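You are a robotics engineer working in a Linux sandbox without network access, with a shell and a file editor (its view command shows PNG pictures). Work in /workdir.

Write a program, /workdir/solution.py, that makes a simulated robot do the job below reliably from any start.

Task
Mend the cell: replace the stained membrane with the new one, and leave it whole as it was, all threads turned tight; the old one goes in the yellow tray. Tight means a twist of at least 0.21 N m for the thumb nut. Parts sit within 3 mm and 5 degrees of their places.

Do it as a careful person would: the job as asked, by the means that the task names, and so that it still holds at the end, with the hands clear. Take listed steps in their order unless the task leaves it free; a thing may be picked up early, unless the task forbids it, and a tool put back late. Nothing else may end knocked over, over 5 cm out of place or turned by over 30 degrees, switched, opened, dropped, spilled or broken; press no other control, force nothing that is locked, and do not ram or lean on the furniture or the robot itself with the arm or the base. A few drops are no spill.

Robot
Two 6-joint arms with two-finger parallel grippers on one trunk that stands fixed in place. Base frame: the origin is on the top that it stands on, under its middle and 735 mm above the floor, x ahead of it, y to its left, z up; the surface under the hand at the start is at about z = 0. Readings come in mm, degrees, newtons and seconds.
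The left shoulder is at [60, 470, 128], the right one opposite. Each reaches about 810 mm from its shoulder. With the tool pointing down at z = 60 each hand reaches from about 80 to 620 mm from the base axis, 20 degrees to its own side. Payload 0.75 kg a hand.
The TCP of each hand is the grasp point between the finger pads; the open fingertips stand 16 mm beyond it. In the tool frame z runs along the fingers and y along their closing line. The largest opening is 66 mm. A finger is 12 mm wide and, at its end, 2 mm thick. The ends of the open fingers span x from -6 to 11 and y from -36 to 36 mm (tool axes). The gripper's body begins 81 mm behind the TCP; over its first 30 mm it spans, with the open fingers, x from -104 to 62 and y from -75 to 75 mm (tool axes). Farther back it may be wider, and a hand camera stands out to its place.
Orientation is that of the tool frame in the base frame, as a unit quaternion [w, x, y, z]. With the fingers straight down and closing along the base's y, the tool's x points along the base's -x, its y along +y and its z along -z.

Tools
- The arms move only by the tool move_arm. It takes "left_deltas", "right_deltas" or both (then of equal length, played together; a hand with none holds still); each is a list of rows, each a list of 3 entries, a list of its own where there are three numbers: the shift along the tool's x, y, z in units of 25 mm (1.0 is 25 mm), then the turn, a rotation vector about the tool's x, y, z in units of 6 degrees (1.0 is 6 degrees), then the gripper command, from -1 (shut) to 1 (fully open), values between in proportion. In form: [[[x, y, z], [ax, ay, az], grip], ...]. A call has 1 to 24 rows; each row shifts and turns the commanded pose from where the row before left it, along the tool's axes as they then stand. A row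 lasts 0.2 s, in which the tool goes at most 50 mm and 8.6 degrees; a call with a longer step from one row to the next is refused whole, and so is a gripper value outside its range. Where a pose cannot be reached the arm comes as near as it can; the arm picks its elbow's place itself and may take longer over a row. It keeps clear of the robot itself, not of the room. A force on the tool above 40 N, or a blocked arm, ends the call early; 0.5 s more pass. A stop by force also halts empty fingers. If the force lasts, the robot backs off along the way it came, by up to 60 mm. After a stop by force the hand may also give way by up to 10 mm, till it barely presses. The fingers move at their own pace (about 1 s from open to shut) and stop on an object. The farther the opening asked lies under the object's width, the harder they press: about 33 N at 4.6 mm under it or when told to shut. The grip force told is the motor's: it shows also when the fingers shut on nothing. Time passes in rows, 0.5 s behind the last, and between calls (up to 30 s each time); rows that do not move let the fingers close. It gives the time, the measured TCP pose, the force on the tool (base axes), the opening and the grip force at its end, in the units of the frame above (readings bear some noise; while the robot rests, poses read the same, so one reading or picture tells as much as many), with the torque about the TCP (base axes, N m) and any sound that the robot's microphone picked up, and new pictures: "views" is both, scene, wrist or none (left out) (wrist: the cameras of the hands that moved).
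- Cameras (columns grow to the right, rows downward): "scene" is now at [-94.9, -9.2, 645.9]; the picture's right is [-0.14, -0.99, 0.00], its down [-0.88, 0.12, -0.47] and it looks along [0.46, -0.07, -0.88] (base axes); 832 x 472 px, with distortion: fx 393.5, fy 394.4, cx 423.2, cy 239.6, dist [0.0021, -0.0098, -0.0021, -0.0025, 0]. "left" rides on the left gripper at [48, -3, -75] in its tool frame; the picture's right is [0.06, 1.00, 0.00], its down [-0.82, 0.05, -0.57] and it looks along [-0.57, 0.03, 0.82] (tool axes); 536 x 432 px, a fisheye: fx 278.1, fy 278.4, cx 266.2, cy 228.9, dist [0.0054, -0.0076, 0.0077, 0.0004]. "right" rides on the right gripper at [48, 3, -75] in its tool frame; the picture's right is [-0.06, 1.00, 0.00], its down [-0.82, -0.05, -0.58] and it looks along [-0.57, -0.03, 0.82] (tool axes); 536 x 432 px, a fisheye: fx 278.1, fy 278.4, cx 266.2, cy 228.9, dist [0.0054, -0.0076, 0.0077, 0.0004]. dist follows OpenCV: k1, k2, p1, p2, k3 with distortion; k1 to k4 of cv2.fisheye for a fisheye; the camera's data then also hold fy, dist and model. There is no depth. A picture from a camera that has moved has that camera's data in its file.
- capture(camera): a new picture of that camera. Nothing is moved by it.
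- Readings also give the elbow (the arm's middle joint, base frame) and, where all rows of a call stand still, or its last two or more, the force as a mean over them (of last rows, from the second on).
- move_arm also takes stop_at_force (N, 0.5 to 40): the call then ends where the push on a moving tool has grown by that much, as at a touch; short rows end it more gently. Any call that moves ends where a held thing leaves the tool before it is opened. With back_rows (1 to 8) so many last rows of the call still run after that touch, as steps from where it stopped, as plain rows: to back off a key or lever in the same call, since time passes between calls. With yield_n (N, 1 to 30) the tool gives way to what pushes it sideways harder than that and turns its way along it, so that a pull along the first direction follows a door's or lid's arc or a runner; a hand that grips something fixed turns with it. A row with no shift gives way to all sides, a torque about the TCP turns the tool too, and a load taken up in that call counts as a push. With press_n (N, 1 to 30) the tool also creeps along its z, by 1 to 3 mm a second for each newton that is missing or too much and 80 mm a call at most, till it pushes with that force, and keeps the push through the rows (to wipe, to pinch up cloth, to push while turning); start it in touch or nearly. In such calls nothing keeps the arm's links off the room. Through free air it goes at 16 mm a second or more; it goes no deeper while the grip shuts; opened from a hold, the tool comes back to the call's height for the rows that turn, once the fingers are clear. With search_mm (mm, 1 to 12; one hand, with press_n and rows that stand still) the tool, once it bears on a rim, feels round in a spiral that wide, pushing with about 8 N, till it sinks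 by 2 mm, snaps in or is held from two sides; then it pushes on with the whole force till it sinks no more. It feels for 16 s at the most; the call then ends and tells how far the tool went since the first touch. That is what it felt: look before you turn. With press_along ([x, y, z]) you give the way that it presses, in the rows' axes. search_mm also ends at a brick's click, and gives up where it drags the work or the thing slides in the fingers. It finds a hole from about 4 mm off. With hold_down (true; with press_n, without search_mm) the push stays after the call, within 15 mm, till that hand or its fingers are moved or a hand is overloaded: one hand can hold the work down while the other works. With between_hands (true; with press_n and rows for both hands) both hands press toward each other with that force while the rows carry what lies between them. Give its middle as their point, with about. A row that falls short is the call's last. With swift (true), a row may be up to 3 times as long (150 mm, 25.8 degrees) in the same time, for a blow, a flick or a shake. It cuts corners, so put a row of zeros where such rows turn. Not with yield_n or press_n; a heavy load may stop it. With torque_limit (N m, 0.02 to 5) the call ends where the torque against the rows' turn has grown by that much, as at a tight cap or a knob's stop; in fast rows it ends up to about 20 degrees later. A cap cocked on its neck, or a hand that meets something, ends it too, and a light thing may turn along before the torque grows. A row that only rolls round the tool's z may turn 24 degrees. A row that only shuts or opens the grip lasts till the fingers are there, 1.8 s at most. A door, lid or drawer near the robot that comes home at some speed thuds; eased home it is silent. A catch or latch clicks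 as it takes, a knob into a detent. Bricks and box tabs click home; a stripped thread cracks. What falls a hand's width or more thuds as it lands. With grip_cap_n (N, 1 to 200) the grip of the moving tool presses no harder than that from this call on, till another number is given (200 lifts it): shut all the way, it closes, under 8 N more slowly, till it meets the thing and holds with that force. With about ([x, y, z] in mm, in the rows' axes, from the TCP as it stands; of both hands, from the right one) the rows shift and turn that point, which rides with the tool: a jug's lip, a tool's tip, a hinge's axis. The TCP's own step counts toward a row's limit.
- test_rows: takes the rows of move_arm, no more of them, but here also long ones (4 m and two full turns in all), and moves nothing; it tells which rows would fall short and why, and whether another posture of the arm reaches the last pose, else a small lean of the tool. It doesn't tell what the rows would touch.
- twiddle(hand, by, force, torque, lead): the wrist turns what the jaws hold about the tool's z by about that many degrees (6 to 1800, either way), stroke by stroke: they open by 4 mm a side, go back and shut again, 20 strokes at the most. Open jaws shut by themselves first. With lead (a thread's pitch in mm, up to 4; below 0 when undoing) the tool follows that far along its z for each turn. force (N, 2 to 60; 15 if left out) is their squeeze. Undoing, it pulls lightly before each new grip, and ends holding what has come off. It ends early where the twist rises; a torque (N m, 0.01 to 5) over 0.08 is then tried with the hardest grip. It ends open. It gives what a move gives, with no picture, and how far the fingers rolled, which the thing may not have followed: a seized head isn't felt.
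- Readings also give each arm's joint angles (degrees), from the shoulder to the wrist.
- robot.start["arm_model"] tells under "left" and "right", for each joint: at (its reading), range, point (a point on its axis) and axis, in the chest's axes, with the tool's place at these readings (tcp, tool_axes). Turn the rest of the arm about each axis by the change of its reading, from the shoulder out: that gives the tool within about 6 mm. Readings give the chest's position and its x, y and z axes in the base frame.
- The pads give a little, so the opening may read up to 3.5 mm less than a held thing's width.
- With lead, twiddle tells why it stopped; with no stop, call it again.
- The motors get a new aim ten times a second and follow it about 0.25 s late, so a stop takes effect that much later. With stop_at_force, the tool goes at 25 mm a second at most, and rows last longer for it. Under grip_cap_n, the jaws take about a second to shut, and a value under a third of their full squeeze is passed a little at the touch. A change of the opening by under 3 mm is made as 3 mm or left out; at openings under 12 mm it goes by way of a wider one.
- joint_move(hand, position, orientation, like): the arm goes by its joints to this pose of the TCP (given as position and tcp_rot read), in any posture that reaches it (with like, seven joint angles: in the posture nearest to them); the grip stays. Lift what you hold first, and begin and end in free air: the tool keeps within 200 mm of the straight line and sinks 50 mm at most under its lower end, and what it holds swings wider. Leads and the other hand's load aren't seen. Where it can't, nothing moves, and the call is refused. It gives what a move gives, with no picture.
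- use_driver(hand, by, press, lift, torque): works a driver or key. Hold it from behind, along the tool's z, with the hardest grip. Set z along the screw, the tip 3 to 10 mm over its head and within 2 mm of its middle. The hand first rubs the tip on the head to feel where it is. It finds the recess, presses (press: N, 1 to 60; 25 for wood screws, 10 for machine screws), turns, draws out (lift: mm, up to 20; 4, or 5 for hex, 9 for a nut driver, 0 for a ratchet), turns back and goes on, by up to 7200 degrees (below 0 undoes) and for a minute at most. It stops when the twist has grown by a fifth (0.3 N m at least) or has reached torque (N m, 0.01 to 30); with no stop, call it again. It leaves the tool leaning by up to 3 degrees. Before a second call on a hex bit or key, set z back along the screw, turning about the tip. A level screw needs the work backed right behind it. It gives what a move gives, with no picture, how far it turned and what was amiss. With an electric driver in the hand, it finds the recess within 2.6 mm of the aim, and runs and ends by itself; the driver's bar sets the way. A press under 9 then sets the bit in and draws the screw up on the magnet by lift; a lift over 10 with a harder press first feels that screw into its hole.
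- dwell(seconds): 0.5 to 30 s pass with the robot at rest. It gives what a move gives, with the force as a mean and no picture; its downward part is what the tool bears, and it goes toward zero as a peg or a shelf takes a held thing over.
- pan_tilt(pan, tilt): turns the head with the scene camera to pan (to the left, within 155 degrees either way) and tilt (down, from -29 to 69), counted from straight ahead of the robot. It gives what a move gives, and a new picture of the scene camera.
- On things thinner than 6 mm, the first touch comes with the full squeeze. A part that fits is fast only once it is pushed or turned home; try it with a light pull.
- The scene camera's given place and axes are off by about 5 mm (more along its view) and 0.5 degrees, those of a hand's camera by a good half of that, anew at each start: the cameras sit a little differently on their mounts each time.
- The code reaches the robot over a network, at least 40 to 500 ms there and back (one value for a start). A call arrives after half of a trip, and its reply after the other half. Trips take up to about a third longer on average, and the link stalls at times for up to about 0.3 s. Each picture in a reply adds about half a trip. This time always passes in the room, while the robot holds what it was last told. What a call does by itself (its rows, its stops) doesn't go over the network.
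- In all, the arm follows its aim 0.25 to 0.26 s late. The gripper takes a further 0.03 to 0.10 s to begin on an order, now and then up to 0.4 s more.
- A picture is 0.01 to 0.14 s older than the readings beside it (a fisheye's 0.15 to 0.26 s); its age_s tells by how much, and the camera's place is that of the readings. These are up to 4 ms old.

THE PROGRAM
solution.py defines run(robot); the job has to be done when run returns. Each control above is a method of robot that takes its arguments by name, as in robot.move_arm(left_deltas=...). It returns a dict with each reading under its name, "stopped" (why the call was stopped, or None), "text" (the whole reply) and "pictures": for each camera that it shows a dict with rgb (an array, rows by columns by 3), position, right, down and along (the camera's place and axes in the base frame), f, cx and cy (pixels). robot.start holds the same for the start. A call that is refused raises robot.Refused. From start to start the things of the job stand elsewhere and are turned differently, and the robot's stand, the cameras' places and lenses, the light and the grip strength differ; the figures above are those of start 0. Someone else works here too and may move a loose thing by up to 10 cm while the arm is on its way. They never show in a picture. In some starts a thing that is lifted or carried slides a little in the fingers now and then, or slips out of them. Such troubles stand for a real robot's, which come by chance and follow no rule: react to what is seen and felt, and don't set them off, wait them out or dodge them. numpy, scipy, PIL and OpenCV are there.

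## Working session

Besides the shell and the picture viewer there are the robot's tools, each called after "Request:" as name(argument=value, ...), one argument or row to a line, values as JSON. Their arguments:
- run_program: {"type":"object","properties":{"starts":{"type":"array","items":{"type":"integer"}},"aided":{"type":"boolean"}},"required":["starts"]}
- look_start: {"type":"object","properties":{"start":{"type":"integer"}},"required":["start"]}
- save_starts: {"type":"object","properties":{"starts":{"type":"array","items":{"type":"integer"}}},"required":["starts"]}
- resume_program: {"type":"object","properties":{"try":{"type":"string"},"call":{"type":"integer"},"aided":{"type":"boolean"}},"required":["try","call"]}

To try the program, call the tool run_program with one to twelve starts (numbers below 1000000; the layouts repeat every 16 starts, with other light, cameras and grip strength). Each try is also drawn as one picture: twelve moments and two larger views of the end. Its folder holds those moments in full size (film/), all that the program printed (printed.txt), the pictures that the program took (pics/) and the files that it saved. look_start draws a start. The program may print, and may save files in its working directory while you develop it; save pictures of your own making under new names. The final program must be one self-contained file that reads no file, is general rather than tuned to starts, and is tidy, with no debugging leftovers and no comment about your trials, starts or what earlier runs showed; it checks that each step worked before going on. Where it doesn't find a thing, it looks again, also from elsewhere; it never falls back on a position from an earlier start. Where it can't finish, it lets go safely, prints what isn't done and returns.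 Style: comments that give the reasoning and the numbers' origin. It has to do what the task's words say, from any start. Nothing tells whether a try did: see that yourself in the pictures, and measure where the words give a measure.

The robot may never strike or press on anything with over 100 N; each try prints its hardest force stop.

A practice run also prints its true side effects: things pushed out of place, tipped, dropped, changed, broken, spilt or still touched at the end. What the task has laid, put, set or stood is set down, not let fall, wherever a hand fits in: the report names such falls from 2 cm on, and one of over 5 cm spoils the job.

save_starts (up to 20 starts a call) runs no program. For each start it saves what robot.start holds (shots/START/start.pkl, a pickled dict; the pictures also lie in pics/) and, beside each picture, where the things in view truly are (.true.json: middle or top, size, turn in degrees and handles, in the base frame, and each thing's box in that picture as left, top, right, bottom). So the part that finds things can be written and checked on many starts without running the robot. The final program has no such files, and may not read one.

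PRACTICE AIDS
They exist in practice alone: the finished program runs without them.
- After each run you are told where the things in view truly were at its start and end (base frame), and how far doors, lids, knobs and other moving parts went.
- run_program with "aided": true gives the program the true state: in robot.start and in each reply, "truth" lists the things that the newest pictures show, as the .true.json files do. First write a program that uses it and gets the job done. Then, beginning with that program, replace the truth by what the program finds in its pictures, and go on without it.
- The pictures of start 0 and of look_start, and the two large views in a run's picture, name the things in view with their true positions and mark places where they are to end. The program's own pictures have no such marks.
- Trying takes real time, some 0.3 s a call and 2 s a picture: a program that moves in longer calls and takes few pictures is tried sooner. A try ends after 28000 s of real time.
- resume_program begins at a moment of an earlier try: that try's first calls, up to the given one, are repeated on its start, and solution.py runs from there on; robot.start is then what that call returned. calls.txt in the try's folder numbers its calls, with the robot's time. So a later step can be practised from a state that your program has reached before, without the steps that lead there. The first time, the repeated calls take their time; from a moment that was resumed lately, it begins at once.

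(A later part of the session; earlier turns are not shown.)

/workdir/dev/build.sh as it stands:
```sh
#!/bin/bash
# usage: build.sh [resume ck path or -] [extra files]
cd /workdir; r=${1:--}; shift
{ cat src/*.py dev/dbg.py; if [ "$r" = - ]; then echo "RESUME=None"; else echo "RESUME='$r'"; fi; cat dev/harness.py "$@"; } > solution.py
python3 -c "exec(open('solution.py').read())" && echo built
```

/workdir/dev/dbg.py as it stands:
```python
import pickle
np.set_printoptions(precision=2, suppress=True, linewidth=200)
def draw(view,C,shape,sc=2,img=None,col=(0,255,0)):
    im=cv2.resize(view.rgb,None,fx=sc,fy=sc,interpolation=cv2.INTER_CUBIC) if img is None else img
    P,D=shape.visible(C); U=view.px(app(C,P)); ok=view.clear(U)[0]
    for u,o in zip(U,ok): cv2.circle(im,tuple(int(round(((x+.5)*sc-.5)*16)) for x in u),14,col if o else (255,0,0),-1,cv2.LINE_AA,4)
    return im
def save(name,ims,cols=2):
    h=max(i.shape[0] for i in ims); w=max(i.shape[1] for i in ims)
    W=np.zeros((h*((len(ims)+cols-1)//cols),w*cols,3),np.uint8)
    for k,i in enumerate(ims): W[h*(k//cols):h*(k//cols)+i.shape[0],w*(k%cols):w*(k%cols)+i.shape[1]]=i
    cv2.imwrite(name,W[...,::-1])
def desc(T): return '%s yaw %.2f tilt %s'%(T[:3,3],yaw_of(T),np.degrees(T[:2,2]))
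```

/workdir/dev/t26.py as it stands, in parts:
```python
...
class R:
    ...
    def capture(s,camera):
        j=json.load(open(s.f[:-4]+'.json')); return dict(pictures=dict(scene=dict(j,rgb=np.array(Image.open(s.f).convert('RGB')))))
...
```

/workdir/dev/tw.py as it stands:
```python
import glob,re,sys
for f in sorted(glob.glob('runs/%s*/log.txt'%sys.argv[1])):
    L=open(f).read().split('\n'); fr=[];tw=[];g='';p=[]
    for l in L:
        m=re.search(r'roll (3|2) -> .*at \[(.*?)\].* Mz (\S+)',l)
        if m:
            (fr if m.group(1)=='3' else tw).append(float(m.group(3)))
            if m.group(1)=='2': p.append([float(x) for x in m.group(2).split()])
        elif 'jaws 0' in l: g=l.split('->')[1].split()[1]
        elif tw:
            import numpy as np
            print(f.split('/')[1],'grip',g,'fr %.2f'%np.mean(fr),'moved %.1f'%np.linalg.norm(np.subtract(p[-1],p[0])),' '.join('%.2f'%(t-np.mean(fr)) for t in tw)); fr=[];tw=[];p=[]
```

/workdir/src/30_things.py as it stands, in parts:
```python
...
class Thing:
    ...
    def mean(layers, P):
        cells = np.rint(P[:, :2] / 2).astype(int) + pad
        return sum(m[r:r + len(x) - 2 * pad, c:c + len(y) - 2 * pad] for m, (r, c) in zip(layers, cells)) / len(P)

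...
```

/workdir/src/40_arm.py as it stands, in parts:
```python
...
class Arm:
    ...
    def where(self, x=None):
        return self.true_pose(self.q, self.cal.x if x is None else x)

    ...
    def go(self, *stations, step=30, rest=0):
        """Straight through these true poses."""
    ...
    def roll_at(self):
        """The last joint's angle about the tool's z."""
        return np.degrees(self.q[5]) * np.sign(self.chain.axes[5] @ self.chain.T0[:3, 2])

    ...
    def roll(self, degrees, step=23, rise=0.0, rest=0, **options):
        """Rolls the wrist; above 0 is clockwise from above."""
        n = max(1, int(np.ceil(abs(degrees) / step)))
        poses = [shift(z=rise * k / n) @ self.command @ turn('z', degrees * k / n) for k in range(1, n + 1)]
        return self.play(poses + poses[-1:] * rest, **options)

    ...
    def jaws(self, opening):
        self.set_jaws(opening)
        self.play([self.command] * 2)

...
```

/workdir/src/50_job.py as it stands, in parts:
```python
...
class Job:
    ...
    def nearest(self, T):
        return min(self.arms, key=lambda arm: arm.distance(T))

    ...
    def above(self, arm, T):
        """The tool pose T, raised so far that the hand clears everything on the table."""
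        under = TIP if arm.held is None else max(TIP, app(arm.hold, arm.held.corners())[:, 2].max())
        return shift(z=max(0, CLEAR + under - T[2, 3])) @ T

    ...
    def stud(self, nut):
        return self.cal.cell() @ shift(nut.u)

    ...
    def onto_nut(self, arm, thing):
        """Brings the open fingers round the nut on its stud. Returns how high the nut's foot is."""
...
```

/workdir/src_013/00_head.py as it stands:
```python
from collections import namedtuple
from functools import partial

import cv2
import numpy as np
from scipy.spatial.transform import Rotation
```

Request:
run_program(
  starts=[32,44,47,106,115,142,154,155,178,193],
  aided=true,
)

```text
start 32: the program ran to its end; ended at 1474 s after 612 calls; force stops 0; side effects: none; picture: runs/035_start32/film.png
truly, at the start (base frame, mm): new membrane middle [153.0, 152.0, 21.0], turned -56.0 degrees; seal frame middle [310.0, -65.0, 51.0], turned -90.0 degrees; feed spacer middle [310.0, -65.0, 57.0], turned -90.0 degrees; cover block middle [310.0, -65.0, 69.0], turned -90.0 degrees; clamp plate middle [310.0, -65.0, 81.0], turned -90.0 degrees; thumb nut middle [310.0, -13.0, 93.0], turned -90.0 degrees; thumb nut middle [310.0, -117.0, 93.0], turned -90.0 degrees; stained membrane middle [310.0, -65.0, 45.0], turned -90.0 degrees; yellow tray inside top [230.0, -300.0, 4.0], turned -90.0 degrees; cell leaflet middle [488.0, -63.0, 133.0], turned -89.0 degrees; membrane rest middle [153.0, 152.0, 9.0], turned -56.0 degrees; tray middle [230.0, -300.0, 14.0], turned -90.0 degrees; oxygen stem middle [319.0, -600.0, 53.0], turned 90.0 degrees; model leaflet middle [620.0, -391.0, 133.0], turned 0.0 degrees; oxygen stem middle [255.0, -600.0, 53.0], turned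 90.0 degrees; oxygen stem middle [382.0, -600.0, 53.0], turned 90.0 degrees
truly, at the end (base frame, mm): new membrane middle [310.0, -66.0, 45.0], turned -90.0 degrees; seal frame middle [309.0, -65.0, 51.0], turned -90.0 degrees; feed spacer middle [309.0, -66.0, 57.0], turned -90.0 degrees; cover block middle [310.0, -65.0, 69.0], turned -90.0 degrees; clamp plate middle [309.0, -65.0, 81.0], turned -90.0 degrees; thumb nut middle [310.0, -13.0, 93.0], turned 92.0 degrees; thumb nut middle [310.0, -117.0, 93.0], turned -127.0 degrees; stained membrane middle [233.0, -300.0, 7.0], turned -90.0 degrees; yellow tray inside top [226.0, -299.0, 4.0], turned -90.0 degrees; tray middle [226.0, -299.0, 14.0], turned -90.0 degrees; desiccant pot middle [300.0, 470.0, 10.0], turned 175.0 degrees; membrane rest middle [153.0, 152.0, 9.0], turned -56.0 degrees; oxygen stem middle [255.0, -600.0, 53.0], turned 90.0 degrees; oxygen stem middle [319.0, -600.0, 53.0], turned 90.0 degrees; powder tin middle [300.0, 590.0, 10.0], turned -170.0 degrees; oxygen stem middle [382.0, -600.0, 53.0], turned 90.0 degrees
truly, parts that move: brown sample box right front ear turns from 90 (shut) to 0 (open) degrees: -0 at the start, -0 to -0 on the way, -0 at the end; brown sample box inner wall turns from 90 (shut) to 0 (open) degrees: 0 at the start, 0 to 0 on the way, 0 at the end
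[612 1474] The cell is mended.

start 44: the program ran to its end; ended at 1462 s after 639 calls; force stops 0; side effects: none; picture: runs/035_start44/film.png
truly, at the start (base frame, mm): new membrane middle [113.0, 222.0, 21.0], turned -122.0 degrees; seal frame middle [310.0, 85.0, 51.0], turned -90.0 degrees; feed spacer middle [310.0, 85.0, 57.0], turned -90.0 degrees; cover block middle [310.0, 85.0, 69.0], turned -90.0 degrees; clamp plate middle [310.0, 85.0, 81.0], turned -90.0 degrees; thumb nut middle [310.0, 137.0, 93.0], turned -90.0 degrees; thumb nut middle [310.0, 33.0, 93.0], turned -90.0 degrees; stained membrane middle [310.0, 85.0, 45.0], turned -90.0 degrees; yellow tray inside top [230.0, -150.0, 4.0], turned -90.0 degrees; tray middle [230.0, -150.0, 14.0], turned -90.0 degrees; cell leaflet middle [529.0, 86.0, 133.0], turned -90.0 degrees; membrane rest middle [113.0, 222.0, 9.0], turned -122.0 degrees; box leaflet middle [620.0, 412.0, 133.0], turned -180.0 degrees; model leaflet middle [620.0, -241.0, 133.0], turned 0.0 degrees; brown sample box right front ear middle [456.0, 565.0, 2.0], turned to -0.0 degrees (shut 90.0, open 0.0); oxygen stem middle [319.0, -450.0, 53.0], turned 90.0 degrees
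truly, at the end (base frame, mm): new membrane middle [310.0, 85.0, 45.0], turned -90.0 degrees; seal frame middle [310.0, 85.0, 51.0], turned -90.0 degrees; feed spacer middle [310.0, 86.0, 57.0], turned -90.0 degrees; cover block middle [310.0, 86.0, 69.0], turned -90.0 degrees; clamp plate middle [310.0, 86.0, 81.0], turned -90.0 degrees; thumb nut middle [310.0, 137.0, 93.0], turned 171.0 degrees; thumb nut middle [310.0, 33.0, 93.0], turned -173.0 degrees; stained membrane middle [249.0, -153.0, 7.0], turned -94.0 degrees; yellow tray inside top [234.0, -150.0, 4.0], turned -90.0 degrees; oxygen stem middle [255.0, -450.0, 53.0], turned 90.0 degrees; oxygen stem middle [319.0, -450.0, 53.0], turned 90.0 degrees; oxygen stem middle [382.0, -450.0, 53.0], turned 90.0 degrees; spacer tube middle [252.0, -530.0, 44.0], turned 0.0 degrees; membrane rest middle [113.0, 222.0, 9.0], turned -122.0 degrees; spacer tube middle [301.0, -530.0, 44.0], turned 0.0 degrees; tray middle [234.0, -150.0, 14.0], turned -90.0 degrees
truly, parts that move: brown sample box right front ear turns from 90 (shut) to 0 (open) degrees: -0 at the start, -0 to -0 on the way, -0 at the end
[639 1462] The cell is mended.

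start 47: the program ran to its end; ended at 1542 s after 638 calls; force stops 0; side effects: none; picture: runs/035_start47/film.png
truly, at the start (base frame, mm): new membrane middle [109.0, 206.0, 21.0], turned -75.0 degrees; seal frame middle [310.0, 85.0, 51.0], turned -90.0 degrees; feed spacer middle [310.0, 85.0, 57.0], turned -90.0 degrees; cover block middle [310.0, 85.0, 69.0], turned -90.0 degrees; clamp plate middle [310.0, 85.0, 81.0], turned -90.0 degrees; thumb nut middle [310.0, 137.0, 93.0], turned -90.0 degrees; thumb nut middle [310.0, 33.0, 93.0], turned -90.0 degrees; stained membrane middle [310.0, 85.0, 45.0], turned -90.0 degrees; yellow tray inside top [230.0, -150.0, 4.0], turned -90.0 degrees; cell leaflet middle [490.0, 88.0, 133.0], turned -91.0 degrees; tray middle [230.0, -150.0, 14.0], turned -90.0 degrees; membrane rest middle [109.0, 206.0, 9.0], turned -75.0 degrees; model leaflet middle [620.0, -241.0, 133.0], turned 0.0 degrees; box leaflet middle [620.0, 411.0, 133.0], turned -180.0 degrees; oxygen stem middle [318.0, -450.0, 53.0], turned 90.0 degrees; oxygen stem middle [382.0, -450.0, 53.0], turned 90.0 degrees
truly, at the end (base frame, mm): new membrane middle [311.0, 85.0, 45.0], turned -90.0 degrees; seal frame middle [310.0, 86.0, 51.0], turned -90.0 degrees; feed spacer middle [309.0, 86.0, 57.0], turned -90.0 degrees; cover block middle [309.0, 86.0, 69.0], turned -90.0 degrees; clamp plate middle [310.0, 86.0, 81.0], turned -89.0 degrees; thumb nut middle [310.0, 137.0, 93.0], turned 156.0 degrees; thumb nut middle [310.0, 33.0, 93.0], turned 167.0 degrees; stained membrane middle [228.0, -144.0, 7.0], turned -87.0 degrees; yellow tray inside top [230.0, -150.0, 4.0], turned -90.0 degrees; oxygen stem middle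 [255.0, -450.0, 53.0], turned 90.0 degrees; oxygen stem middle [318.0, -450.0, 53.0], turned 90.0 degrees; oxygen stem middle [382.0, -450.0, 53.0], turned 90.0 degrees; spacer tube middle [252.0, -530.0, 44.0], turned 0.0 degrees; membrane rest middle [109.0, 206.0, 9.0], turned -75.0 degrees; spacer tube middle [301.0, -530.0, 44.0], turned 0.0 degrees; tray middle [230.0, -150.0, 14.0], turned -90.0 degrees
truly, parts that move: brown sample box right front ear turns from 90 (shut) to 0 (open) degrees: -0 at the start, -0 to -0 on the way, -0 at the end
[638 1542] The cell is mended.

start 106: the program ran to its end; ended at 1477 s after 614 calls; force stops 0; side effects: none; picture: runs/035_start106/film.png
truly, at the start (base frame, mm): new membrane middle [117.0, 100.0, 21.0], turned -81.0 degrees; seal frame middle [310.0, -65.0, 51.0], turned -90.0 degrees; feed spacer middle [310.0, -65.0, 57.0], turned -90.0 degrees; cover block middle [310.0, -65.0, 69.0], turned -90.0 degrees; clamp plate middle [310.0, -65.0, 81.0], turned -90.0 degrees; thumb nut middle [310.0, -13.0, 93.0], turned -90.0 degrees; thumb nut middle [310.0, -117.0, 93.0], turned -90.0 degrees; stained membrane middle [310.0, -65.0, 45.0], turned -90.0 degrees; yellow tray inside top [230.0, -300.0, 4.0], turned -90.0 degrees; cell leaflet middle [504.0, -65.0, 133.0], turned -90.0 degrees; tray middle [230.0, -300.0, 14.0], turned -90.0 degrees; membrane rest middle [117.0, 100.0, 9.0], turned -81.0 degrees; box leaflet middle [620.0, 262.0, 133.0], turned -180.0 degrees; brown sample box right front ear middle [456.0, 415.0, 2.0], turned to -0.0 degrees (shut 90.0, open 0.0); model leaflet middle [620.0, -391.0, 133.0], turned 0.0 degrees
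truly, at the end (base frame, mm): new membrane middle [310.0, -65.0, 45.0], turned -90.0 degrees; seal frame middle [310.0, -65.0, 51.0], turned -90.0 degrees; feed spacer middle [309.0, -66.0, 57.0], turned -90.0 degrees; cover block middle [310.0, -65.0, 69.0], turned -90.0 degrees; clamp plate middle [309.0, -65.0, 81.0], turned -90.0 degrees; thumb nut middle [310.0, -13.0, 93.0], turned 163.0 degrees; thumb nut middle [310.0, -117.0, 93.0], turned -116.0 degrees; stained membrane middle [234.0, -297.0, 7.0], turned -89.0 degrees; yellow tray inside top [229.0, -300.0, 4.0], turned -90.0 degrees; tray middle [229.0, -300.0, 14.0], turned -90.0 degrees; desiccant pot middle [300.0, 470.0, 10.0], turned 175.0 degrees; oxygen stem middle [255.0, -600.0, 53.0], turned 90.0 degrees; oxygen stem middle [319.0, -600.0, 53.0], turned 90.0 degrees; membrane rest middle [117.0, 100.0, 9.0], turned -81.0 degrees; powder tin middle [300.0, 590.0, 10.0], turned -170.0 degrees; brown sample box right front ear middle [456.0, 415.0, 2.0], turned to -0.0 degrees (shut 90.0, open 0.0)
truly, parts that move: brown sample box right front ear turns from 90 (shut) to 0 (open) degrees: -0 at the start, -0 to -0 on the way, -0 at the end; brown sample box inner wall turns from 90 (shut) to 0 (open) degrees: 0 at the start, 0 to 0 on the way, 0 at the end
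[614 1477] The cell is mended.

start 115: the program ran to its end; ended at 1467 s after 624 calls; force stops 0; side effects: none; picture: runs/035_start115/film.png
truly, at the start (base frame, mm): new membrane middle [215.0, 335.0, 21.0], turned -109.0 degrees; seal frame middle [260.0, 85.0, 51.0], turned -90.0 degrees; feed spacer middle [260.0, 85.0, 57.0], turned -90.0 degrees; cover block middle [260.0, 85.0, 69.0], turned -90.0 degrees; clamp plate middle [260.0, 85.0, 81.0], turned -90.0 degrees; thumb nut middle [260.0, 137.0, 93.0], turned -90.0 degrees; thumb nut middle [260.0, 33.0, 93.0], turned -90.0 degrees; stained membrane middle [260.0, 85.0, 45.0], turned -90.0 degrees; yellow tray inside top [180.0, -150.0, 4.0], turned -90.0 degrees; oxygen stem middle [332.0, -450.0, 53.0], turned 90.0 degrees; oxygen stem middle [268.0, -450.0, 53.0], turned 90.0 degrees; oxygen stem middle [395.0, -450.0, 53.0], turned 90.0 degrees; oxygen stem middle [205.0, -450.0, 53.0], turned 90.0 degrees; titanium ball middle [300.0, -530.0, 49.0], turned 0.0 degrees; spacer tube middle [349.0, -530.0, 44.0], turned 0.0 degrees; spacer tube middle [251.0, -530.0, 44.0], turned 0.0 degrees
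truly, at the end (base frame, mm): new membrane middle [260.0, 85.0, 45.0], turned -90.0 degrees; seal frame middle [260.0, 84.0, 51.0], turned -90.0 degrees; feed spacer middle [259.0, 86.0, 57.0], turned -90.0 degrees; cover block middle [259.0, 85.0, 69.0], turned -90.0 degrees; clamp plate middle [260.0, 85.0, 81.0], turned -90.0 degrees; thumb nut middle [260.0, 137.0, 93.0], turned -175.0 degrees; thumb nut middle [260.0, 33.0, 93.0], turned -170.0 degrees; stained membrane middle [170.0, -145.0, 7.0], turned -89.0 degrees; yellow tray inside top [180.0, -150.0, 4.0], turned -90.0 degrees; oxygen stem middle [205.0, -450.0, 53.0], turned 90.0 degrees; oxygen stem middle [268.0, -450.0, 53.0], turned 90.0 degrees; membrane rest middle [215.0, 335.0, 9.0], turned -109.0 degrees; oxygen stem middle [332.0, -450.0, 53.0], turned 90.0 degrees; spacer tube middle [202.0, -530.0, 44.0], turned 0.0 degrees; oxygen stem middle [395.0, -450.0, 53.0], turned 90.0 degrees; spacer tube middle [251.0, -530.0, 44.0], turned 0.0 degrees
truly, parts that move: brown sample box right front ear turns from 90 (shut) to 0 (open) degrees: -0 at the start, -0 to -0 on the way, -0 at the end
[168 356] Trouble while trying to take off the cover block: stopped in row 8 (left hand): the held thing left the tool; the commanded pose is now the measured one.
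[624 1467] The cell is mended.

start 142: the program ran to its end; ended at 1540 s after 623 calls; force stops 0; side effects: none; picture: runs/035_start142/film.png
truly, at the start (base frame, mm): new membrane middle [237.0, 323.0, 21.0], turned -117.0 degrees; seal frame middle [310.0, 35.0, 51.0], turned -90.0 degrees; feed spacer middle [310.0, 35.0, 57.0], turned -90.0 degrees; cover block middle [310.0, 35.0, 69.0], turned -90.0 degrees; clamp plate middle [310.0, 35.0, 81.0], turned -90.0 degrees; thumb nut middle [310.0, 87.0, 93.0], turned -90.0 degrees; thumb nut middle [310.0, -17.0, 93.0], turned -90.0 degrees; stained membrane middle [310.0, 35.0, 45.0], turned -90.0 degrees; yellow tray inside top [230.0, -200.0, 4.0], turned -90.0 degrees; cell leaflet middle [491.0, 37.0, 133.0], turned -91.0 degrees; tray middle [230.0, -200.0, 14.0], turned -90.0 degrees; membrane rest middle [237.0, 323.0, 9.0], turned -117.0 degrees; model leaflet middle [620.0, -291.0, 133.0], turned 0.0 degrees; box leaflet middle [620.0, 362.0, 133.0], turned -180.0 degrees
truly, at the end (base frame, mm): new membrane middle [310.0, 35.0, 45.0], turned -90.0 degrees; seal frame middle [310.0, 36.0, 51.0], turned -90.0 degrees; feed spacer middle [309.0, 36.0, 57.0], turned -90.0 degrees; cover block middle [311.0, 35.0, 69.0], turned -90.0 degrees; clamp plate middle [309.0, 36.0, 81.0], turned -90.0 degrees; thumb nut middle [310.0, 87.0, 93.0], turned 163.0 degrees; thumb nut middle [310.0, -17.0, 93.0], turned -121.0 degrees; stained membrane middle [228.0, -195.0, 7.0], turned -90.0 degrees; yellow tray inside top [230.0, -200.0, 4.0], turned -90.0 degrees; oxygen stem middle [255.0, -500.0, 53.0], turned 90.0 degrees; membrane rest middle [237.0, 323.0, 9.0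], turned -117.0 degrees; oxygen stem middle [319.0, -500.0, 53.0], turned 90.0 degrees; tray middle [230.0, -200.0, 14.0], turned -90.0 degrees; oxygen stem middle [382.0, -500.0, 53.0], turned 90.0 degrees; spacer tube middle [252.0, -580.0, 44.0], turned 0.0 degrees; spacer tube middle [301.0, -580.0, 44.0], turned 0.0 degrees
truly, parts that move: brown sample box right front ear turns from 90 (shut) to 0 (open) degrees: -0 at the start, -0 to -0 on the way, -0 at the end; brown sample box inner wall turns from 90 (shut) to 0 (open) degrees: 0 at the start, 0 to 0 on the way, 0 at the end
[623 1539] The cell is mended.

start 154: the program ran to its end; ended at 1611 s after 623 calls; force stops 0; side effects: none; picture: runs/035_start154/film.png
truly, at the start (base frame, mm): new membrane middle [117.0, 100.0, 21.0], turned -81.0 degrees; seal frame middle [310.0, -65.0, 51.0], turned -90.0 degrees; feed spacer middle [310.0, -65.0, 57.0], turned -90.0 degrees; cover block middle [310.0, -65.0, 69.0], turned -90.0 degrees; clamp plate middle [310.0, -65.0, 81.0], turned -90.0 degrees; thumb nut middle [310.0, -13.0, 93.0], turned -90.0 degrees; thumb nut middle [310.0, -117.0, 93.0], turned -90.0 degrees; stained membrane middle [310.0, -65.0, 45.0], turned -90.0 degrees; yellow tray inside top [230.0, -300.0, 4.0], turned -90.0 degrees; cell leaflet middle [504.0, -65.0, 133.0], turned -90.0 degrees; membrane rest middle [117.0, 100.0, 9.0], turned -81.0 degrees; tray middle [230.0, -300.0, 14.0], turned -90.0 degrees; model leaflet middle [620.0, -391.0, 133.0], turned 0.0 degrees; oxygen stem middle [318.0, -600.0, 53.0], turned 90.0 degrees; oxygen stem middle [382.0, -600.0, 53.0], turned 90.0 degrees; oxygen stem middle [255.0, -600.0, 53.0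], turned 90.0 degrees
truly, at the end (base frame, mm): new membrane middle [310.0, -65.0, 45.0], turned -90.0 degrees; seal frame middle [310.0, -65.0, 51.0], turned -90.0 degrees; feed spacer middle [310.0, -64.0, 57.0], turned -90.0 degrees; cover block middle [310.0, -66.0, 69.0], turned -90.0 degrees; clamp plate middle [309.0, -64.0, 81.0], turned -90.0 degrees; thumb nut middle [310.0, -13.0, 93.0], turned -115.0 degrees; thumb nut middle [310.0, -117.0, 93.0], turned -118.0 degrees; stained membrane middle [230.0, -293.0, 7.0], turned -90.0 degrees; yellow tray inside top [225.0, -301.0, 4.0], turned -90.0 degrees; tray middle [225.0, -301.0, 14.0], turned -90.0 degrees; desiccant pot middle [300.0, 470.0, 10.0], turned 175.0 degrees; oxygen stem middle [255.0, -600.0, 53.0], turned 90.0 degrees; oxygen stem middle [318.0, -600.0, 53.0], turned 90.0 degrees; membrane rest middle [117.0, 100.0, 9.0], turned -81.0 degrees; powder tin middle [300.0, 590.0, 10.0], turned -170.0 degrees; brown sample box right front ear middle [456.0, 414.0, 2.0], turned to -0.0 degrees (shut 90.0, open 0.0)
truly, parts that move: brown sample box right front ear turns from 90 (shut) to 0 (open) degrees: -0 at the start, -0 to -0 on the way, -0 at the end; brown sample box inner wall turns from 90 (shut) to 0 (open) degrees: 0 at the start, 0 to 0 on the way, 0 at the end
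[623 1611] The cell is mended.

start 155: the program ran to its end; ended at 1509 s after 611 calls; force stops 0; side effects: none; picture: runs/035_start155/film.png
truly, at the start (base frame, mm): new membrane middle [136.0, 170.0, 21.0], turned -124.0 degrees; seal frame middle [260.0, 35.0, 51.0], turned -90.0 degrees; feed spacer middle [260.0, 35.0, 57.0], turned -90.0 degrees; cover block middle [260.0, 35.0, 69.0], turned -90.0 degrees; clamp plate middle [260.0, 35.0, 81.0], turned -90.0 degrees; thumb nut middle [260.0, 87.0, 93.0], turned -90.0 degrees; thumb nut middle [260.0, -17.0, 93.0], turned -90.0 degrees; stained membrane middle [260.0, 35.0, 45.0], turned -90.0 degrees; yellow tray inside top [180.0, -200.0, 4.0], turned -90.0 degrees; cell leaflet middle [465.0, 37.0, 133.0], turned -89.0 degrees; tray middle [180.0, -200.0, 14.0], turned -90.0 degrees; membrane rest middle [136.0, 170.0, 9.0], turned -124.0 degrees; model leaflet middle [570.0, -291.0, 133.0], turned 0.0 degrees; box leaflet middle [570.0, 362.0, 133.0], turned -180.0 degrees; oxygen stem middle [332.0, -500.0, 53.0], turned 90.0 degrees; oxygen stem middle [269.0, -500.0, 53.0], turned 90.0 degrees
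truly, at the end (base frame, mm): new membrane middle [260.0, 36.0, 45.0], turned -90.0 degrees; seal frame middle [259.0, 36.0, 51.0], turned -90.0 degrees; feed spacer middle [260.0, 35.0, 57.0], turned -90.0 degrees; cover block middle [259.0, 35.0, 69.0], turned -90.0 degrees; clamp plate middle [260.0, 35.0, 81.0], turned -90.0 degrees; thumb nut middle [260.0, 87.0, 93.0], turned -177.0 degrees; thumb nut middle [260.0, -17.0, 93.0], turned -132.0 degrees; stained membrane middle [178.0, -198.0, 7.0], turned -89.0 degrees; yellow tray inside top [180.0, -201.0, 4.0], turned -90.0 degrees; oxygen stem middle [205.0, -500.0, 53.0], turned 90.0 degrees; oxygen stem middle [269.0, -500.0, 53.0], turned 90.0 degrees; tray middle [180.0, -201.0, 14.0], turned -90.0 degrees; oxygen stem middle [332.0, -500.0, 53.0], turned 90.0 degrees; membrane rest middle [136.0, 170.0, 9.0], turned -124.0 degrees; oxygen stem middle [395.0, -500.0, 53.0], turned 90.0 degrees; spacer tube middle [202.0, -580.0, 44.0], turned 0.0 degrees
truly, parts that move: brown sample box right front ear turns from 90 (shut) to 0 (open) degrees: -0 at the start, -0 to -0 on the way, -0 at the end; brown sample box inner wall turns from 90 (shut) to 0 (open) degrees: 0 at the start, 0 to 0 on the way, 0 at the end
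[212 478] Trouble while trying to take off the feed spacer: the feed spacer does not come to rest at its place.
[611 1509] The cell is mended.

start 178: the program ran to its end; ended at 1306 s after 572 calls; force stops 0; side effects: none; picture: runs/035_start178/film.png
truly, at the start (base frame, mm): new membrane middle [132.0, 50.0, 21.0], turned -59.0 degrees; seal frame middle [310.0, -65.0, 51.0], turned -90.0 degrees; feed spacer middle [310.0, -65.0, 57.0], turned -90.0 degrees; cover block middle [310.0, -65.0, 69.0], turned -90.0 degrees; clamp plate middle [310.0, -65.0, 81.0], turned -90.0 degrees; thumb nut middle [310.0, -13.0, 93.0], turned -90.0 degrees; thumb nut middle [310.0, -117.0, 93.0], turned -90.0 degrees; stained membrane middle [310.0, -65.0, 45.0], turned -90.0 degrees; yellow tray inside top [230.0, -300.0, 4.0], turned -90.0 degrees; desiccant pot middle [300.0, 470.0, 10.0], turned 175.0 degrees; powder tin middle [300.0, 590.0, 10.0], turned -170.0 degrees; tray middle [230.0, -300.0, 14.0], turned -90.0 degrees; brown sample box inner wall middle [403.0, 520.0, 2.0], turned to 0.0 degrees (shut 90.0, open 0.0); brown sample box wall top middle [430.0, 520.0, 2.0], turned to -0.0 degrees (shut 90.0, open 0.0); brown sample box front wall middle [457.0, 520.0, 2.0], turned to -0.0 degrees (shut 90.0, open 0.0); brown sample box right front ear middle [456.0, 415.0, 2.0], turned to -0.0 degrees (shut 90.0, open 0.0)
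truly, at the end (base frame, mm): new membrane middle [311.0, -66.0, 45.0], turned -90.0 degrees; seal frame middle [311.0, -65.0, 51.0], turned -90.0 degrees; feed spacer middle [310.0, -65.0, 57.0], turned -90.0 degrees; cover block middle [310.0, -65.0, 69.0], turned -90.0 degrees; clamp plate middle [310.0, -65.0, 81.0], turned -90.0 degrees; thumb nut middle [310.0, -13.0, 93.0], turned -120.0 degrees; thumb nut middle [310.0, -117.0, 93.0], turned -120.0 degrees; stained membrane middle [227.0, -295.0, 7.0], turned -90.0 degrees; yellow tray inside top [226.0, -300.0, 4.0], turned -90.0 degrees; tray middle [226.0, -300.0, 14.0], turned -90.0 degrees; desiccant pot middle [300.0, 470.0, 10.0], turned 175.0 degrees; oxygen stem middle [255.0, -600.0, 53.0], turned 90.0 degrees; oxygen stem middle [319.0, -600.0, 53.0], turned 90.0 degrees; brown sample box right front ear middle [456.0, 415.0, 2.0], turned to -0.0 degrees (shut 90.0, open 0.0); oxygen stem middle [382.0, -600.0, 53.0], turned 90.0 degrees; powder tin middle [300.0, 590.0, 10.0], turned -170.0 degrees
truly, parts that move: brown sample box inner wall turns from 90 (shut) to 0 (open) degrees: 0 at the start, 0 to 0 on the way, 0 at the end; brown sample box wall top turns from 90 (shut) to 0 (open) degrees: -0 at the start, -0 to -0 on the way, -0 at the end; brown sample box front wall turns from 90 (shut) to 0 (open) degrees: -0 at the start, -0 to -0 on the way, -0 at the end; brown sample box right front ear turns from 90 (shut) to 0 (open) degrees: -0 at the start, -0 to -0 on the way, -0 at the end
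[572 1306] The cell is mended.

start 193: the program ran to its end; ended at 1362 s after 580 calls; force stops 0; side effects: none; picture: runs/035_start193/film.png
truly, at the start (base frame, mm): new membrane middle [93.0, 150.0, 21.0], turned -86.0 degrees; seal frame middle [260.0, 35.0, 51.0], turned -90.0 degrees; feed spacer middle [260.0, 35.0, 57.0], turned -90.0 degrees; cover block middle [260.0, 35.0, 69.0], turned -90.0 degrees; clamp plate middle [260.0, 35.0, 81.0], turned -90.0 degrees; thumb nut middle [260.0, 87.0, 93.0], turned -90.0 degrees; thumb nut middle [260.0, -17.0, 93.0], turned -90.0 degrees; stained membrane middle [260.0, 35.0, 45.0], turned -90.0 degrees; yellow tray inside top [180.0, -200.0, 4.0], turned -90.0 degrees; cell leaflet middle [454.0, 35.0, 133.0], turned -90.0 degrees; tray middle [180.0, -200.0, 14.0], turned -90.0 degrees; membrane rest middle [93.0, 150.0, 9.0], turned -86.0 degrees; model leaflet middle [570.0, -291.0, 133.0], turned 0.0 degrees; box leaflet middle [570.0, 361.0, 133.0], turned -180.0 degrees; oxygen stem middle [332.0, -500.0, 53.0], turned 90.0 degrees; oxygen stem middle [395.0, -500.0, 53.0], turned 90.0 degrees
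truly, at the end (base frame, mm): new membrane middle [259.0, 35.0, 45.0], turned -90.0 degrees; seal frame middle [259.0, 35.0, 51.0], turned -90.0 degrees; feed spacer middle [260.0, 35.0, 57.0], turned -90.0 degrees; cover block middle [260.0, 35.0, 69.0], turned -90.0 degrees; clamp plate middle [260.0, 35.0, 81.0], turned -90.0 degrees; thumb nut middle [260.0, 87.0, 93.0], turned -176.0 degrees; thumb nut middle [260.0, -17.0, 93.0], turned -121.0 degrees; stained membrane middle [178.0, -192.0, 7.0], turned -90.0 degrees; yellow tray inside top [181.0, -198.0, 4.0], turned -90.0 degrees; oxygen stem middle [205.0, -500.0, 53.0], turned 90.0 degrees; oxygen stem middle [268.0, -500.0, 53.0], turned 90.0 degrees; oxygen stem middle [332.0, -500.0, 53.0], turned 90.0 degrees; tray middle [181.0, -198.0, 14.0], turned -90.0 degrees; oxygen stem middle [395.0, -500.0, 53.0], turned 90.0 degrees; spacer tube middle [202.0, -580.0, 44.0], turned 0.0 degrees; membrane rest middle [93.0, 150.0, 9.0], turned -86.0 degrees
truly, parts that move: brown sample box right front ear turns from 90 (shut) to 0 (open) degrees: -0 at the start, -0 to -0 on the way, -0 at the end; brown sample box inner wall turns from 90 (shut) to 0 (open) degrees: 0 at the start, 0 to 0 on the way, 0 at the end
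[580 1362] The cell is mended.
```

```bash
cd /workdir; python3 dev/tw.py 035 | cut -c1-200; grep -n -B8 -A12 "PRINT Trouble" runs/035_start155/log.txt | cut -c1-200; rm -rf src_035; cp -r src src_035
```

```text
035_start106 grip 33.4 fr 0.11 moved 0.4 0.27 0.38 0.41
035_start106 grip 32.7 fr 0.11 moved 0.1 0.14 0.27 0.21 0.28 0.33 0.35
035_start115 grip 33.2 fr 0.13 moved 0.1 0.31 0.44 0.42
035_start115 grip 33.0 fr 0.11 moved 0.3 0.06 0.10 0.10 0.12 0.09 0.15 0.18 0.17 0.21 0.22 0.28 0.23 0.29 0.34 0.23 0.32 0.30 0.30 0.32 0.29 0.40 0.43
035_start142 grip 32.8 fr 0.12 moved 0.3 0.29 0.34 0.45
035_start142 grip 33.1 fr 0.07 moved 0.4 0.16 0.20 0.21 0.20 0.23 0.25 0.26 0.33 0.32
035_start154 grip 33.0 fr 0.12 moved 0.4 0.23 0.21 0.24 0.27 0.28 0.36 0.38
035_start154 grip 33.6 fr 0.13 moved 0.2 0.17 0.17 0.31 0.29 0.28 0.30 0.34 0.33
035_start155 grip 33.2 fr 0.10 moved 0.1 0.32 0.34 0.51
035_start155 grip 33.3 fr 0.12 moved 0.6 0.12 0.14 0.16 0.12 0.17 0.22 0.18 0.21 0.20 0.26 0.24 0.27 0.29 0.41 0.45
035_start178 grip 32.6 fr 0.12 moved 0.1 0.37 0.34
035_start178 grip 33.2 fr 0.14 moved 0.4 0.18 0.28 0.30 0.24 0.28 0.33 0.29 0.33 0.39
035_start193 grip 32.8 fr 0.11 moved 0.2 0.37 0.36
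035_start193 grip 33.2 fr 0.16 moved 0.1 0.08 0.14 0.16 0.20 0.21 0.20 0.27 0.27 0.25 0.32 0.28 0.39 0.24 0.23 0.19 0.19 0.24 0.25 0.40 0.41
035_start32 grip 32.8 fr 0.08 moved 0.6 0.30 0.40 0.32
035_start32 grip 33.4 fr 0.08 moved 0.6 0.21 0.24 0.21 0.24 0.26 0.24 0.26 0.25 0.31 0.29 0.31 0.41 0.33
035_start44 grip 33.2 fr 0.10 moved 0.4 0.36 0.31 0.30 0.23 0.28 0.21 0.27 0.40 0.43
035_start44 grip 33.1 fr 0.11 moved 0.5 0.03 0.06 0.13 0.16 0.11 0.15 0.23 0.24 0.25 0.27 0.29 0.33 0.36
035_start47 grip 32.7 fr 0.08 moved 1.0 0.28 0.28 0.29 0.29 0.39 0.39
035_start47 grip 32.6 fr 0.14 moved 0.7 0.18 0.16 0.17 0.22 0.21 0.29 0.30 0.31 0.29 0.34 0.35
151-[201 446]   jaws 0 -> 50.8 32.7 at [262.8  37.3  71. ] F [ 1.9 -4.3  0.4] Mz 0.0
152-[203 450]   measure feed spacer OK q 0.84 m 0.00 [ 0.7 -0.1  1.1] [ 0.6 -0.7  0.1] at [261.8  35.5 114.5] true [259.0, 36.0] z113.0 yaw -90.0 tilt 0
153-[205 453]   measure feed spacer OK q 0.82 m 0.00 [ 0.  -0.  -0.1] [-0.   0.1 -0. ] at [243.2  -5.7 116.1] true [241.0, -6.0] z115.0 yaw -90.0 tilt 0
154-[205 453]   spot cover block 0.71 (0.15) [155.7  16.9   8.5] yaw 89.6 z 8 true [154.0, 15.0] z8.0 yaw -90.0 tilt 0
155-[205 453]   look thing OK q 0.88 n 98 chi 0 [0.  0.1 0.2] [-0.  -0.1  0.1] [155.5  17.    8.1]
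156-[207 462]   measure feed spacer OK q 0.82 m 0.00 [-0.   0.   0.1] [ 0.  -0.   0.1] at [155.7  19.6  56.5] true [153.0, 18.0] z56.0 yaw -90.0 tilt 1
157-[209 468]   settle True 1 err [-0.8 -0.5  0.6] [-0.   0.4  0.1] trim [0.5 0.5 2.1] [-0.3  0.1 -0.2]
158-[212 478]   lower 3 [-5.  -1.3  4.7] [-0.5  1.5  0.1] F [ 0.2  0.1 10.5]
159:[212 478] PRINT Trouble while trying to take off the feed spacer: the feed spacer does not come to rest at its place.
160-[212 478] RECOVER after 
161-[213 479]   jaws 0 -> 50.8 33.2 at [156.4  14.4  44.6] F [0.2 0.9 9.4] Mz 0.01
162-[216 486]   measure feed spacer OK q 0.85 m 0.00 [ 0.2  0.1 -4.6] [ 0.8 -1.5 -0.1] at [246.1  -4.4 110.9] true [244.0, -4.0] z108.0 yaw -89.0 tilt 2
163-[216 486]   spot cover block 0.71 (0.14) [156.   16.9   7.9] yaw 89.5 z 8 true [154.0, 15.0] z8.0 yaw -90.0 tilt 0
164-[216 486]   look thing OK q 0.88 n 100 chi 0 [ 0.   0.1 -0.1] [-0.1 -0.1  0.1] [156.   16.9   7.9]
165-[218 495]   measure feed spacer OK q 0.83 m 0.00 [0. 0. 0.] [0.  0.1 0. ] at [155.9  18.6  53.3] true [153.0, 17.0] z52.0 yaw -90.0 tilt 1
166-[220 501]   settle True 1 err [-0.5 -0.8  1.8] [-0.   0.4  0.1] trim [0.5 0.5 2.1] [-0.3  0.1 -0.2]
167-[221 504]   lower 1 [-1.7 -0.4  0.2] [-0.4  0.4 -0. ] F [-0.4  0.2  1.5]
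168-[223 507]   jaws 62 -> 61.8 0.2 at [156.7  17.6  45. ] F [ 1.7 -3.7  0.6] Mz -0.01
169-[225 510]   look thing OK q 0.88 n 122 chi 2 [ 0.2  0.4 -0.4] [ 0.  -0.3 -0.2] [155.9  15.4  23.7]
170-[225 510] STEP 6 take off the seal frame
171-[227 514]   look cell OK q 0.78 n 229 chi 5 [-0.   0.5  0.1] [ 0.1 -0.1 -0.1] [262.   34.8   0.1]
```

```bash
cd /workdir; sed -n '/STEP 13/,/STEP 17/p' runs/035_start44/log.txt | grep -E "STEP|roll 330|STOPPED|look thing" | cut -c1-130 | head -50; tail -3 runs/035_start44/calls.txt; ls runs/035_start44/*.pkl | tr '\n' ' '; grep "STEP 1[5-8]" runs/035_start44/log.txt
```

```text
[467 1026] STEP 13 screw on the first thumb nut
[469 1029]   look thing OK q 0.85 n 50 chi 0 [0.4 0.  0. ] [-0.   0.1  0. ] [223.8 147.9   0. ]
[471 1033]   look thing OK q 0.84 n 50 chi 0 [-0.5  0.1 -0. ] [ 0.  -0.1  0. ] [223.8 147.4  -0. ]
[473 1035]   look thing OK q 0.74 n 50 chi 0 [ 0.1  0.3 -0.2] [ 0.  -0.1 -0. ] [223.5 147.5  -0.1]
[493 1089]   roll 330 -> 164.3 at [323.1 141.9 113.2] F [-0.9  1.1  2. ] Mz 0.16 open 26.6
[499 1105]   roll 330 -> 164.3 at [324.4 141.  113.9] F [ 2.2 -2.6 -0.3] Mz 0.1 open 26.6
[503 1121]   roll 330 -> 164.5 at [324.3 141.1 112.7] F [-0.4 -0.4 -0.2] Mz 0.11 open 26.6
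[507 1136]   roll 330 -> 164.6 at [324.2 141.2 112.2] F [-0.9  1.5  0.4] Mz 0.17 open 26.4
[511 1152]   roll 330 -> 164.9 at [323.7 141.5 111.8] F [ 2.5 -2.3  0.8] Mz 0.16 open 26.9
[516 1171]   roll 330 -> 165.0 at [323.5 141.5 111.7] F [ 0.2 -2.7  0. ] Mz 0.14 open 26.4
[520 1182] STOPPED stopped in row 15 (left hand): the torque grew by the amount asked; the commanded pose is now the measured one
[520 1182]   roll 330 -> -76.4 at [324.6 141.6 111.8] F [ 2.9 -2.8  1.3] Mz -0.46 open 26.4
[522 1185] STEP 14 screw on the second thumb nut
[524 1190]   look thing OK q 0.84 n 50 chi 0 [ 0.3  0.1 -0. ] [-0.  0.  0.] [145.2  11.1  -0. ]
[526 1194]   look thing OK q 0.83 n 50 chi 0 [-0.3 -0.2 -0.2] [ 0.  -0.1  0. ] [145.4  10.8  -0.1]
[528 1196]   look thing OK q 0.74 n 50 chi 1 [-0.3  0.2 -0.3] [ 0.  -0.2 -0. ] [145.2  10.5  -0.2]
[550 1255]   roll 330 -> 164.9 at [323.5  37.4 114.2] F [-0.1  0.5  1.4] Mz 0.1 open 26.4
[556 1273]   roll 330 -> 164.7 at [323.   37.7 110.4] F [-1.6  1.  -0.4] Mz 0.18 open 26.9
[560 1288]   roll 330 -> 164.8 at [323.6  37.3 110.4] F [-0.8  0.9  0.3] Mz 0.15 open 26.4
[564 1302]   roll 330 -> 164.6 at [323.6  37.1 110. ] F [-5.3  8.4 -2.9] Mz 0.12 open 26.4
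[568 1316]   roll 330 -> 164.8 at [323.2  37.7 111.2] F [ 7.9 -9.9  2.6] Mz 0.11 open 26.9
[573 1339]   roll 330 -> 164.6 at [322.9  38.  110.6] F [ 3.2 -4.4  1.8] Mz 0.14 open 26.4
[577 1349] STOPPED stopped in row 8 (left hand): the torque grew by the amount asked; the commanded pose is now the measured one
[577 1349]   roll 330 -> -119.3 at [324.   37.9 111.1] F [ 6.7 -9.5  5.3] Mz -0.2 open 26.4
[579 1352] STEP 15 tighten the first thumb nut
[582 1359]   look thing OK q 0.72 n 50 chi 1 [-0.1  0.  -3. ] [ 0. -0. -0.] [324.3 140.6  85. ]
[604 1393] STEP 16 tighten the second thumb nut
[606 1396]   look thing OK q 0.76 n 50 chi 0 [ 0.3 -0.2 -1.5] [ 0. -0.  0.] [324.   36.8  86.5]
[634 1441] STEP 17 see that the stained membrane is still in the tray
637 1452.6 s move_arm
638 1452.7 s capture
639 1461.8 s move_arm
runs/035_start44/ck_0.pkl runs/035_start44/ck_1.pkl runs/035_start44/ck_10.pkl runs/035_start44/ck_11.pkl runs/035_start44/ck_12.pkl runs/035_start44/ck_13.pkl runs/035_start44/ck_14.pkl runs/035_start44/ck_15.pkl runs/035_start44/ck_16.pkl runs/035_start44/ck_17.pkl runs/035_start44/ck_18.pkl runs/035_start44/ck_2.pkl runs/035_start44/ck_3.pkl runs/035_start44/ck_4.pkl runs/035_start44/ck_5.pkl runs/035_start44/ck_6.pkl runs/035_start44/ck_7.pkl runs/035_start44/ck_8.pkl runs/035_start44/ck_9.pkl runs/035_start44/log.pkl [579 1352] STEP 15 tighten the first thumb nut
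[604 1393] STEP 16 tighten the second thumb nut
[634 1441] STEP 17 see that the stained membrane is still in the tray
[638 1453] STEP 18 take the hands away
```

```bash
cd /workdir; cat > dev/x6.py <<'EOF'
def experiment(job):
    for n in job.nuts:
        arm=job.nearest(job.stud(n)); job.onto_nut(arm,n)
        def yaw():
            job.robot.capture(camera='scene'); job.robot.capture(camera=arm.side)
            c=[t for t in STATE['truth'] if 'nut' in t['name']]; t=min(c,key=lambda t:abs(t['centre'][1]-job.stud(n)[1,3])); return t['yaw']
        arm.roll(-30); fr=[]
        for _ in range(4): arm.roll(3,rest=2); fr.append(arm.moment[2])
        arm.jaws(0); out=[(0,yaw())]
        for k in range(14):
            arm.roll(2,rest=2); out.append((round(float(arm.moment[2]-np.mean(fr)),2),yaw(),round(float(arm.roll_at()),1)))
        _print(n.name,'fr',np.round(fr,2),out)
        arm.jaws(40); arm.roll(10); fr=[]
        for _ in range(4): arm.roll(-3,rest=2); fr.append(arm.moment[2])
        arm.jaws(0); out=[(0,yaw())]
        for k in range(16):
            arm.roll(-4,rest=2); out.append((round(float(arm.moment[2]-np.mean(fr)),2),yaw()))
        _print('   undo fr',np.round(fr,2),out)
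        arm.jaws(40); arm.go(job.above(arm,arm.where()),step=10)
EOF
dev/build.sh 035_start44/ck_17.pkl dev/x6.py
```

```text
built
```

Request:
resume_program(
  try="035_start44",
  call=634,
  aided=true,
)

```text
start 44: the program ran to its end; ended at 1589 s after 230 calls; force stops 0; side effects: none; picture: runs/036_start44/film.png
truly, at the start (base frame, mm): new membrane middle [113.0, 222.0, 21.0], turned -122.0 degrees; seal frame middle [310.0, 85.0, 51.0], turned -90.0 degrees; feed spacer middle [310.0, 85.0, 57.0], turned -90.0 degrees; cover block middle [310.0, 85.0, 69.0], turned -90.0 degrees; clamp plate middle [310.0, 85.0, 81.0], turned -90.0 degrees; thumb nut middle [310.0, 137.0, 93.0], turned -90.0 degrees; thumb nut middle [310.0, 33.0, 93.0], turned -90.0 degrees; stained membrane middle [310.0, 85.0, 45.0], turned -90.0 degrees; yellow tray inside top [230.0, -150.0, 4.0], turned -90.0 degrees; tray middle [230.0, -150.0, 14.0], turned -90.0 degrees; cell leaflet middle [529.0, 86.0, 133.0], turned -90.0 degrees; membrane rest middle [113.0, 222.0, 9.0], turned -122.0 degrees; box leaflet middle [620.0, 412.0, 133.0], turned -180.0 degrees; model leaflet middle [620.0, -241.0, 133.0], turned 0.0 degrees; brown sample box right front ear middle [456.0, 565.0, 2.0], turned to -0.0 degrees (shut 90.0, open 0.0); oxygen stem middle [319.0, -450.0, 53.0], turned 90.0 degrees
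truly, at the end (base frame, mm): new membrane middle [310.0, 85.0, 45.0], turned -90.0 degrees; seal frame middle [310.0, 85.0, 51.0], turned -90.0 degrees; feed spacer middle [310.0, 86.0, 57.0], turned -90.0 degrees; cover block middle [310.0, 86.0, 69.0], turned -90.0 degrees; clamp plate middle [310.0, 86.0, 81.0], turned -90.0 degrees; thumb nut middle [310.0, 137.0, 93.0], turned -140.0 degrees; thumb nut middle [310.0, 33.0, 93.0], turned -141.0 degrees; stained membrane middle [249.0, -153.0, 7.0], turned -94.0 degrees; yellow tray inside top [234.0, -150.0, 4.0], turned -90.0 degrees; cell leaflet middle [529.0, 86.0, 133.0], turned -90.0 degrees; tray middle [234.0, -150.0, 14.0], turned -90.0 degrees; oxygen stem middle [255.0, -450.0, 53.0], turned 90.0 degrees; oxygen stem middle [319.0, -450.0, 53.0], turned 90.0 degrees; oxygen stem middle [382.0, -450.0, 53.0], turned 90.0 degrees; spacer tube middle [252.0, -530.0, 44.0], turned 0.0 degrees; membrane rest middle [113.0, 222.0, 9.0], turned -122.0 degrees
truly, parts that move: brown sample box right front ear turns from 90 (shut) to 0 (open) degrees: -0 at the start, -0 to -0 on the way, -0 at the end
first thumb nut fr [0.12 0.16 0.12 0.14] [(0, 171.0), (0.32, 171.0, 20.5), (0.43, 170.0, 22.1), (0.21, 170.0, 24.4), (0.27, 170.0, 26.6), (0.28, 170.0, 28.6), (0.23, 169.0, 30.4), (0.26, 169.0, 32.3), (0.27, 169.0, 34.5), (0.33, 169.0, 36.5), (0.43, 168.0, 38.1), (0.28, 168.0, 40.3), (0.43, 167.0, 42.1), (0.41, 167.0, 44.2), (0.28, 167.0, 46.4)]
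   undo fr [-0.11 -0.12 -0.1  -0.13] [(0, 167.0), (-0.22, 167.0), (-0.26, 167.0), (-0.35, 168.0), (-0.36, 171.0), (-0.33, 175.0), (-0.23, 179.0), (-0.23, -177.0), (-0.17, -173.0), (-0.17, -169.0), (-0.09, -165.0), (-0.1, -161.0), (-0.11, -156.0), (-0.07, -152.0), (-0.05, -148.0), (-0.02, -144.0), (-0.04, -140.0)]
second thumb nut fr [0.09 0.13 0.03 0.09] [(0, -173.0), (0.41, -174.0, 12.8), (0.42, -175.0, 14.9), (0.46, -177.0, 16.8), (0.46, -178.0, 18.9), (0.59, -179.0, 20.6), (0.48, 179.0, 22.8), (0.46, 179.0, 24.6), (0.48, 178.0, 26.8), (0.43, 178.0, 28.8), (0.39, 177.0, 30.8), (0.19, 177.0, 33.1), (0.35, 177.0, 35.0), (0.32, 177.0, 37.3), (0.38, 176.0, 39.0)]
   undo fr [-0.12 -0.11 -0.1   0.  ] [(0, 176.0), (-0.43, 177.0), (-0.32, 177.0), (-0.3, 177.0), (-0.27, 178.0), (-0.37, 178.0), (-0.45, 179.0), (-0.43, -177.0), (-0.37, -173.0), (-0.32, -170.0), (-0.29, -166.0), (-0.24, -161.0), (-0.2, -157.0), (-0.17, -153.0), (-0.11, -149.0), (-0.13, -145.0), (-0.07, -141.0)]
```

```bash
cd /workdir; ls; wc -l src/*.py; cat src/00_head.py; diff -r src src_035 && echo same
```

```text
dev
pics
runs
shots
solution.py
src
src_013
src_015
src_035
start0
    9 src/00_head.py
   85 src/10_geom.py
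  235 src/20_vision.py
  217 src/30_things.py
   87 src/35_table.py
  331 src/40_arm.py
  794 src/50_job.py
 1758 total
from collections import namedtuple
from contextlib import suppress
from functools import partial

import cv2
import numpy as np
from scipy.spatial.transform import Rotation


same
```

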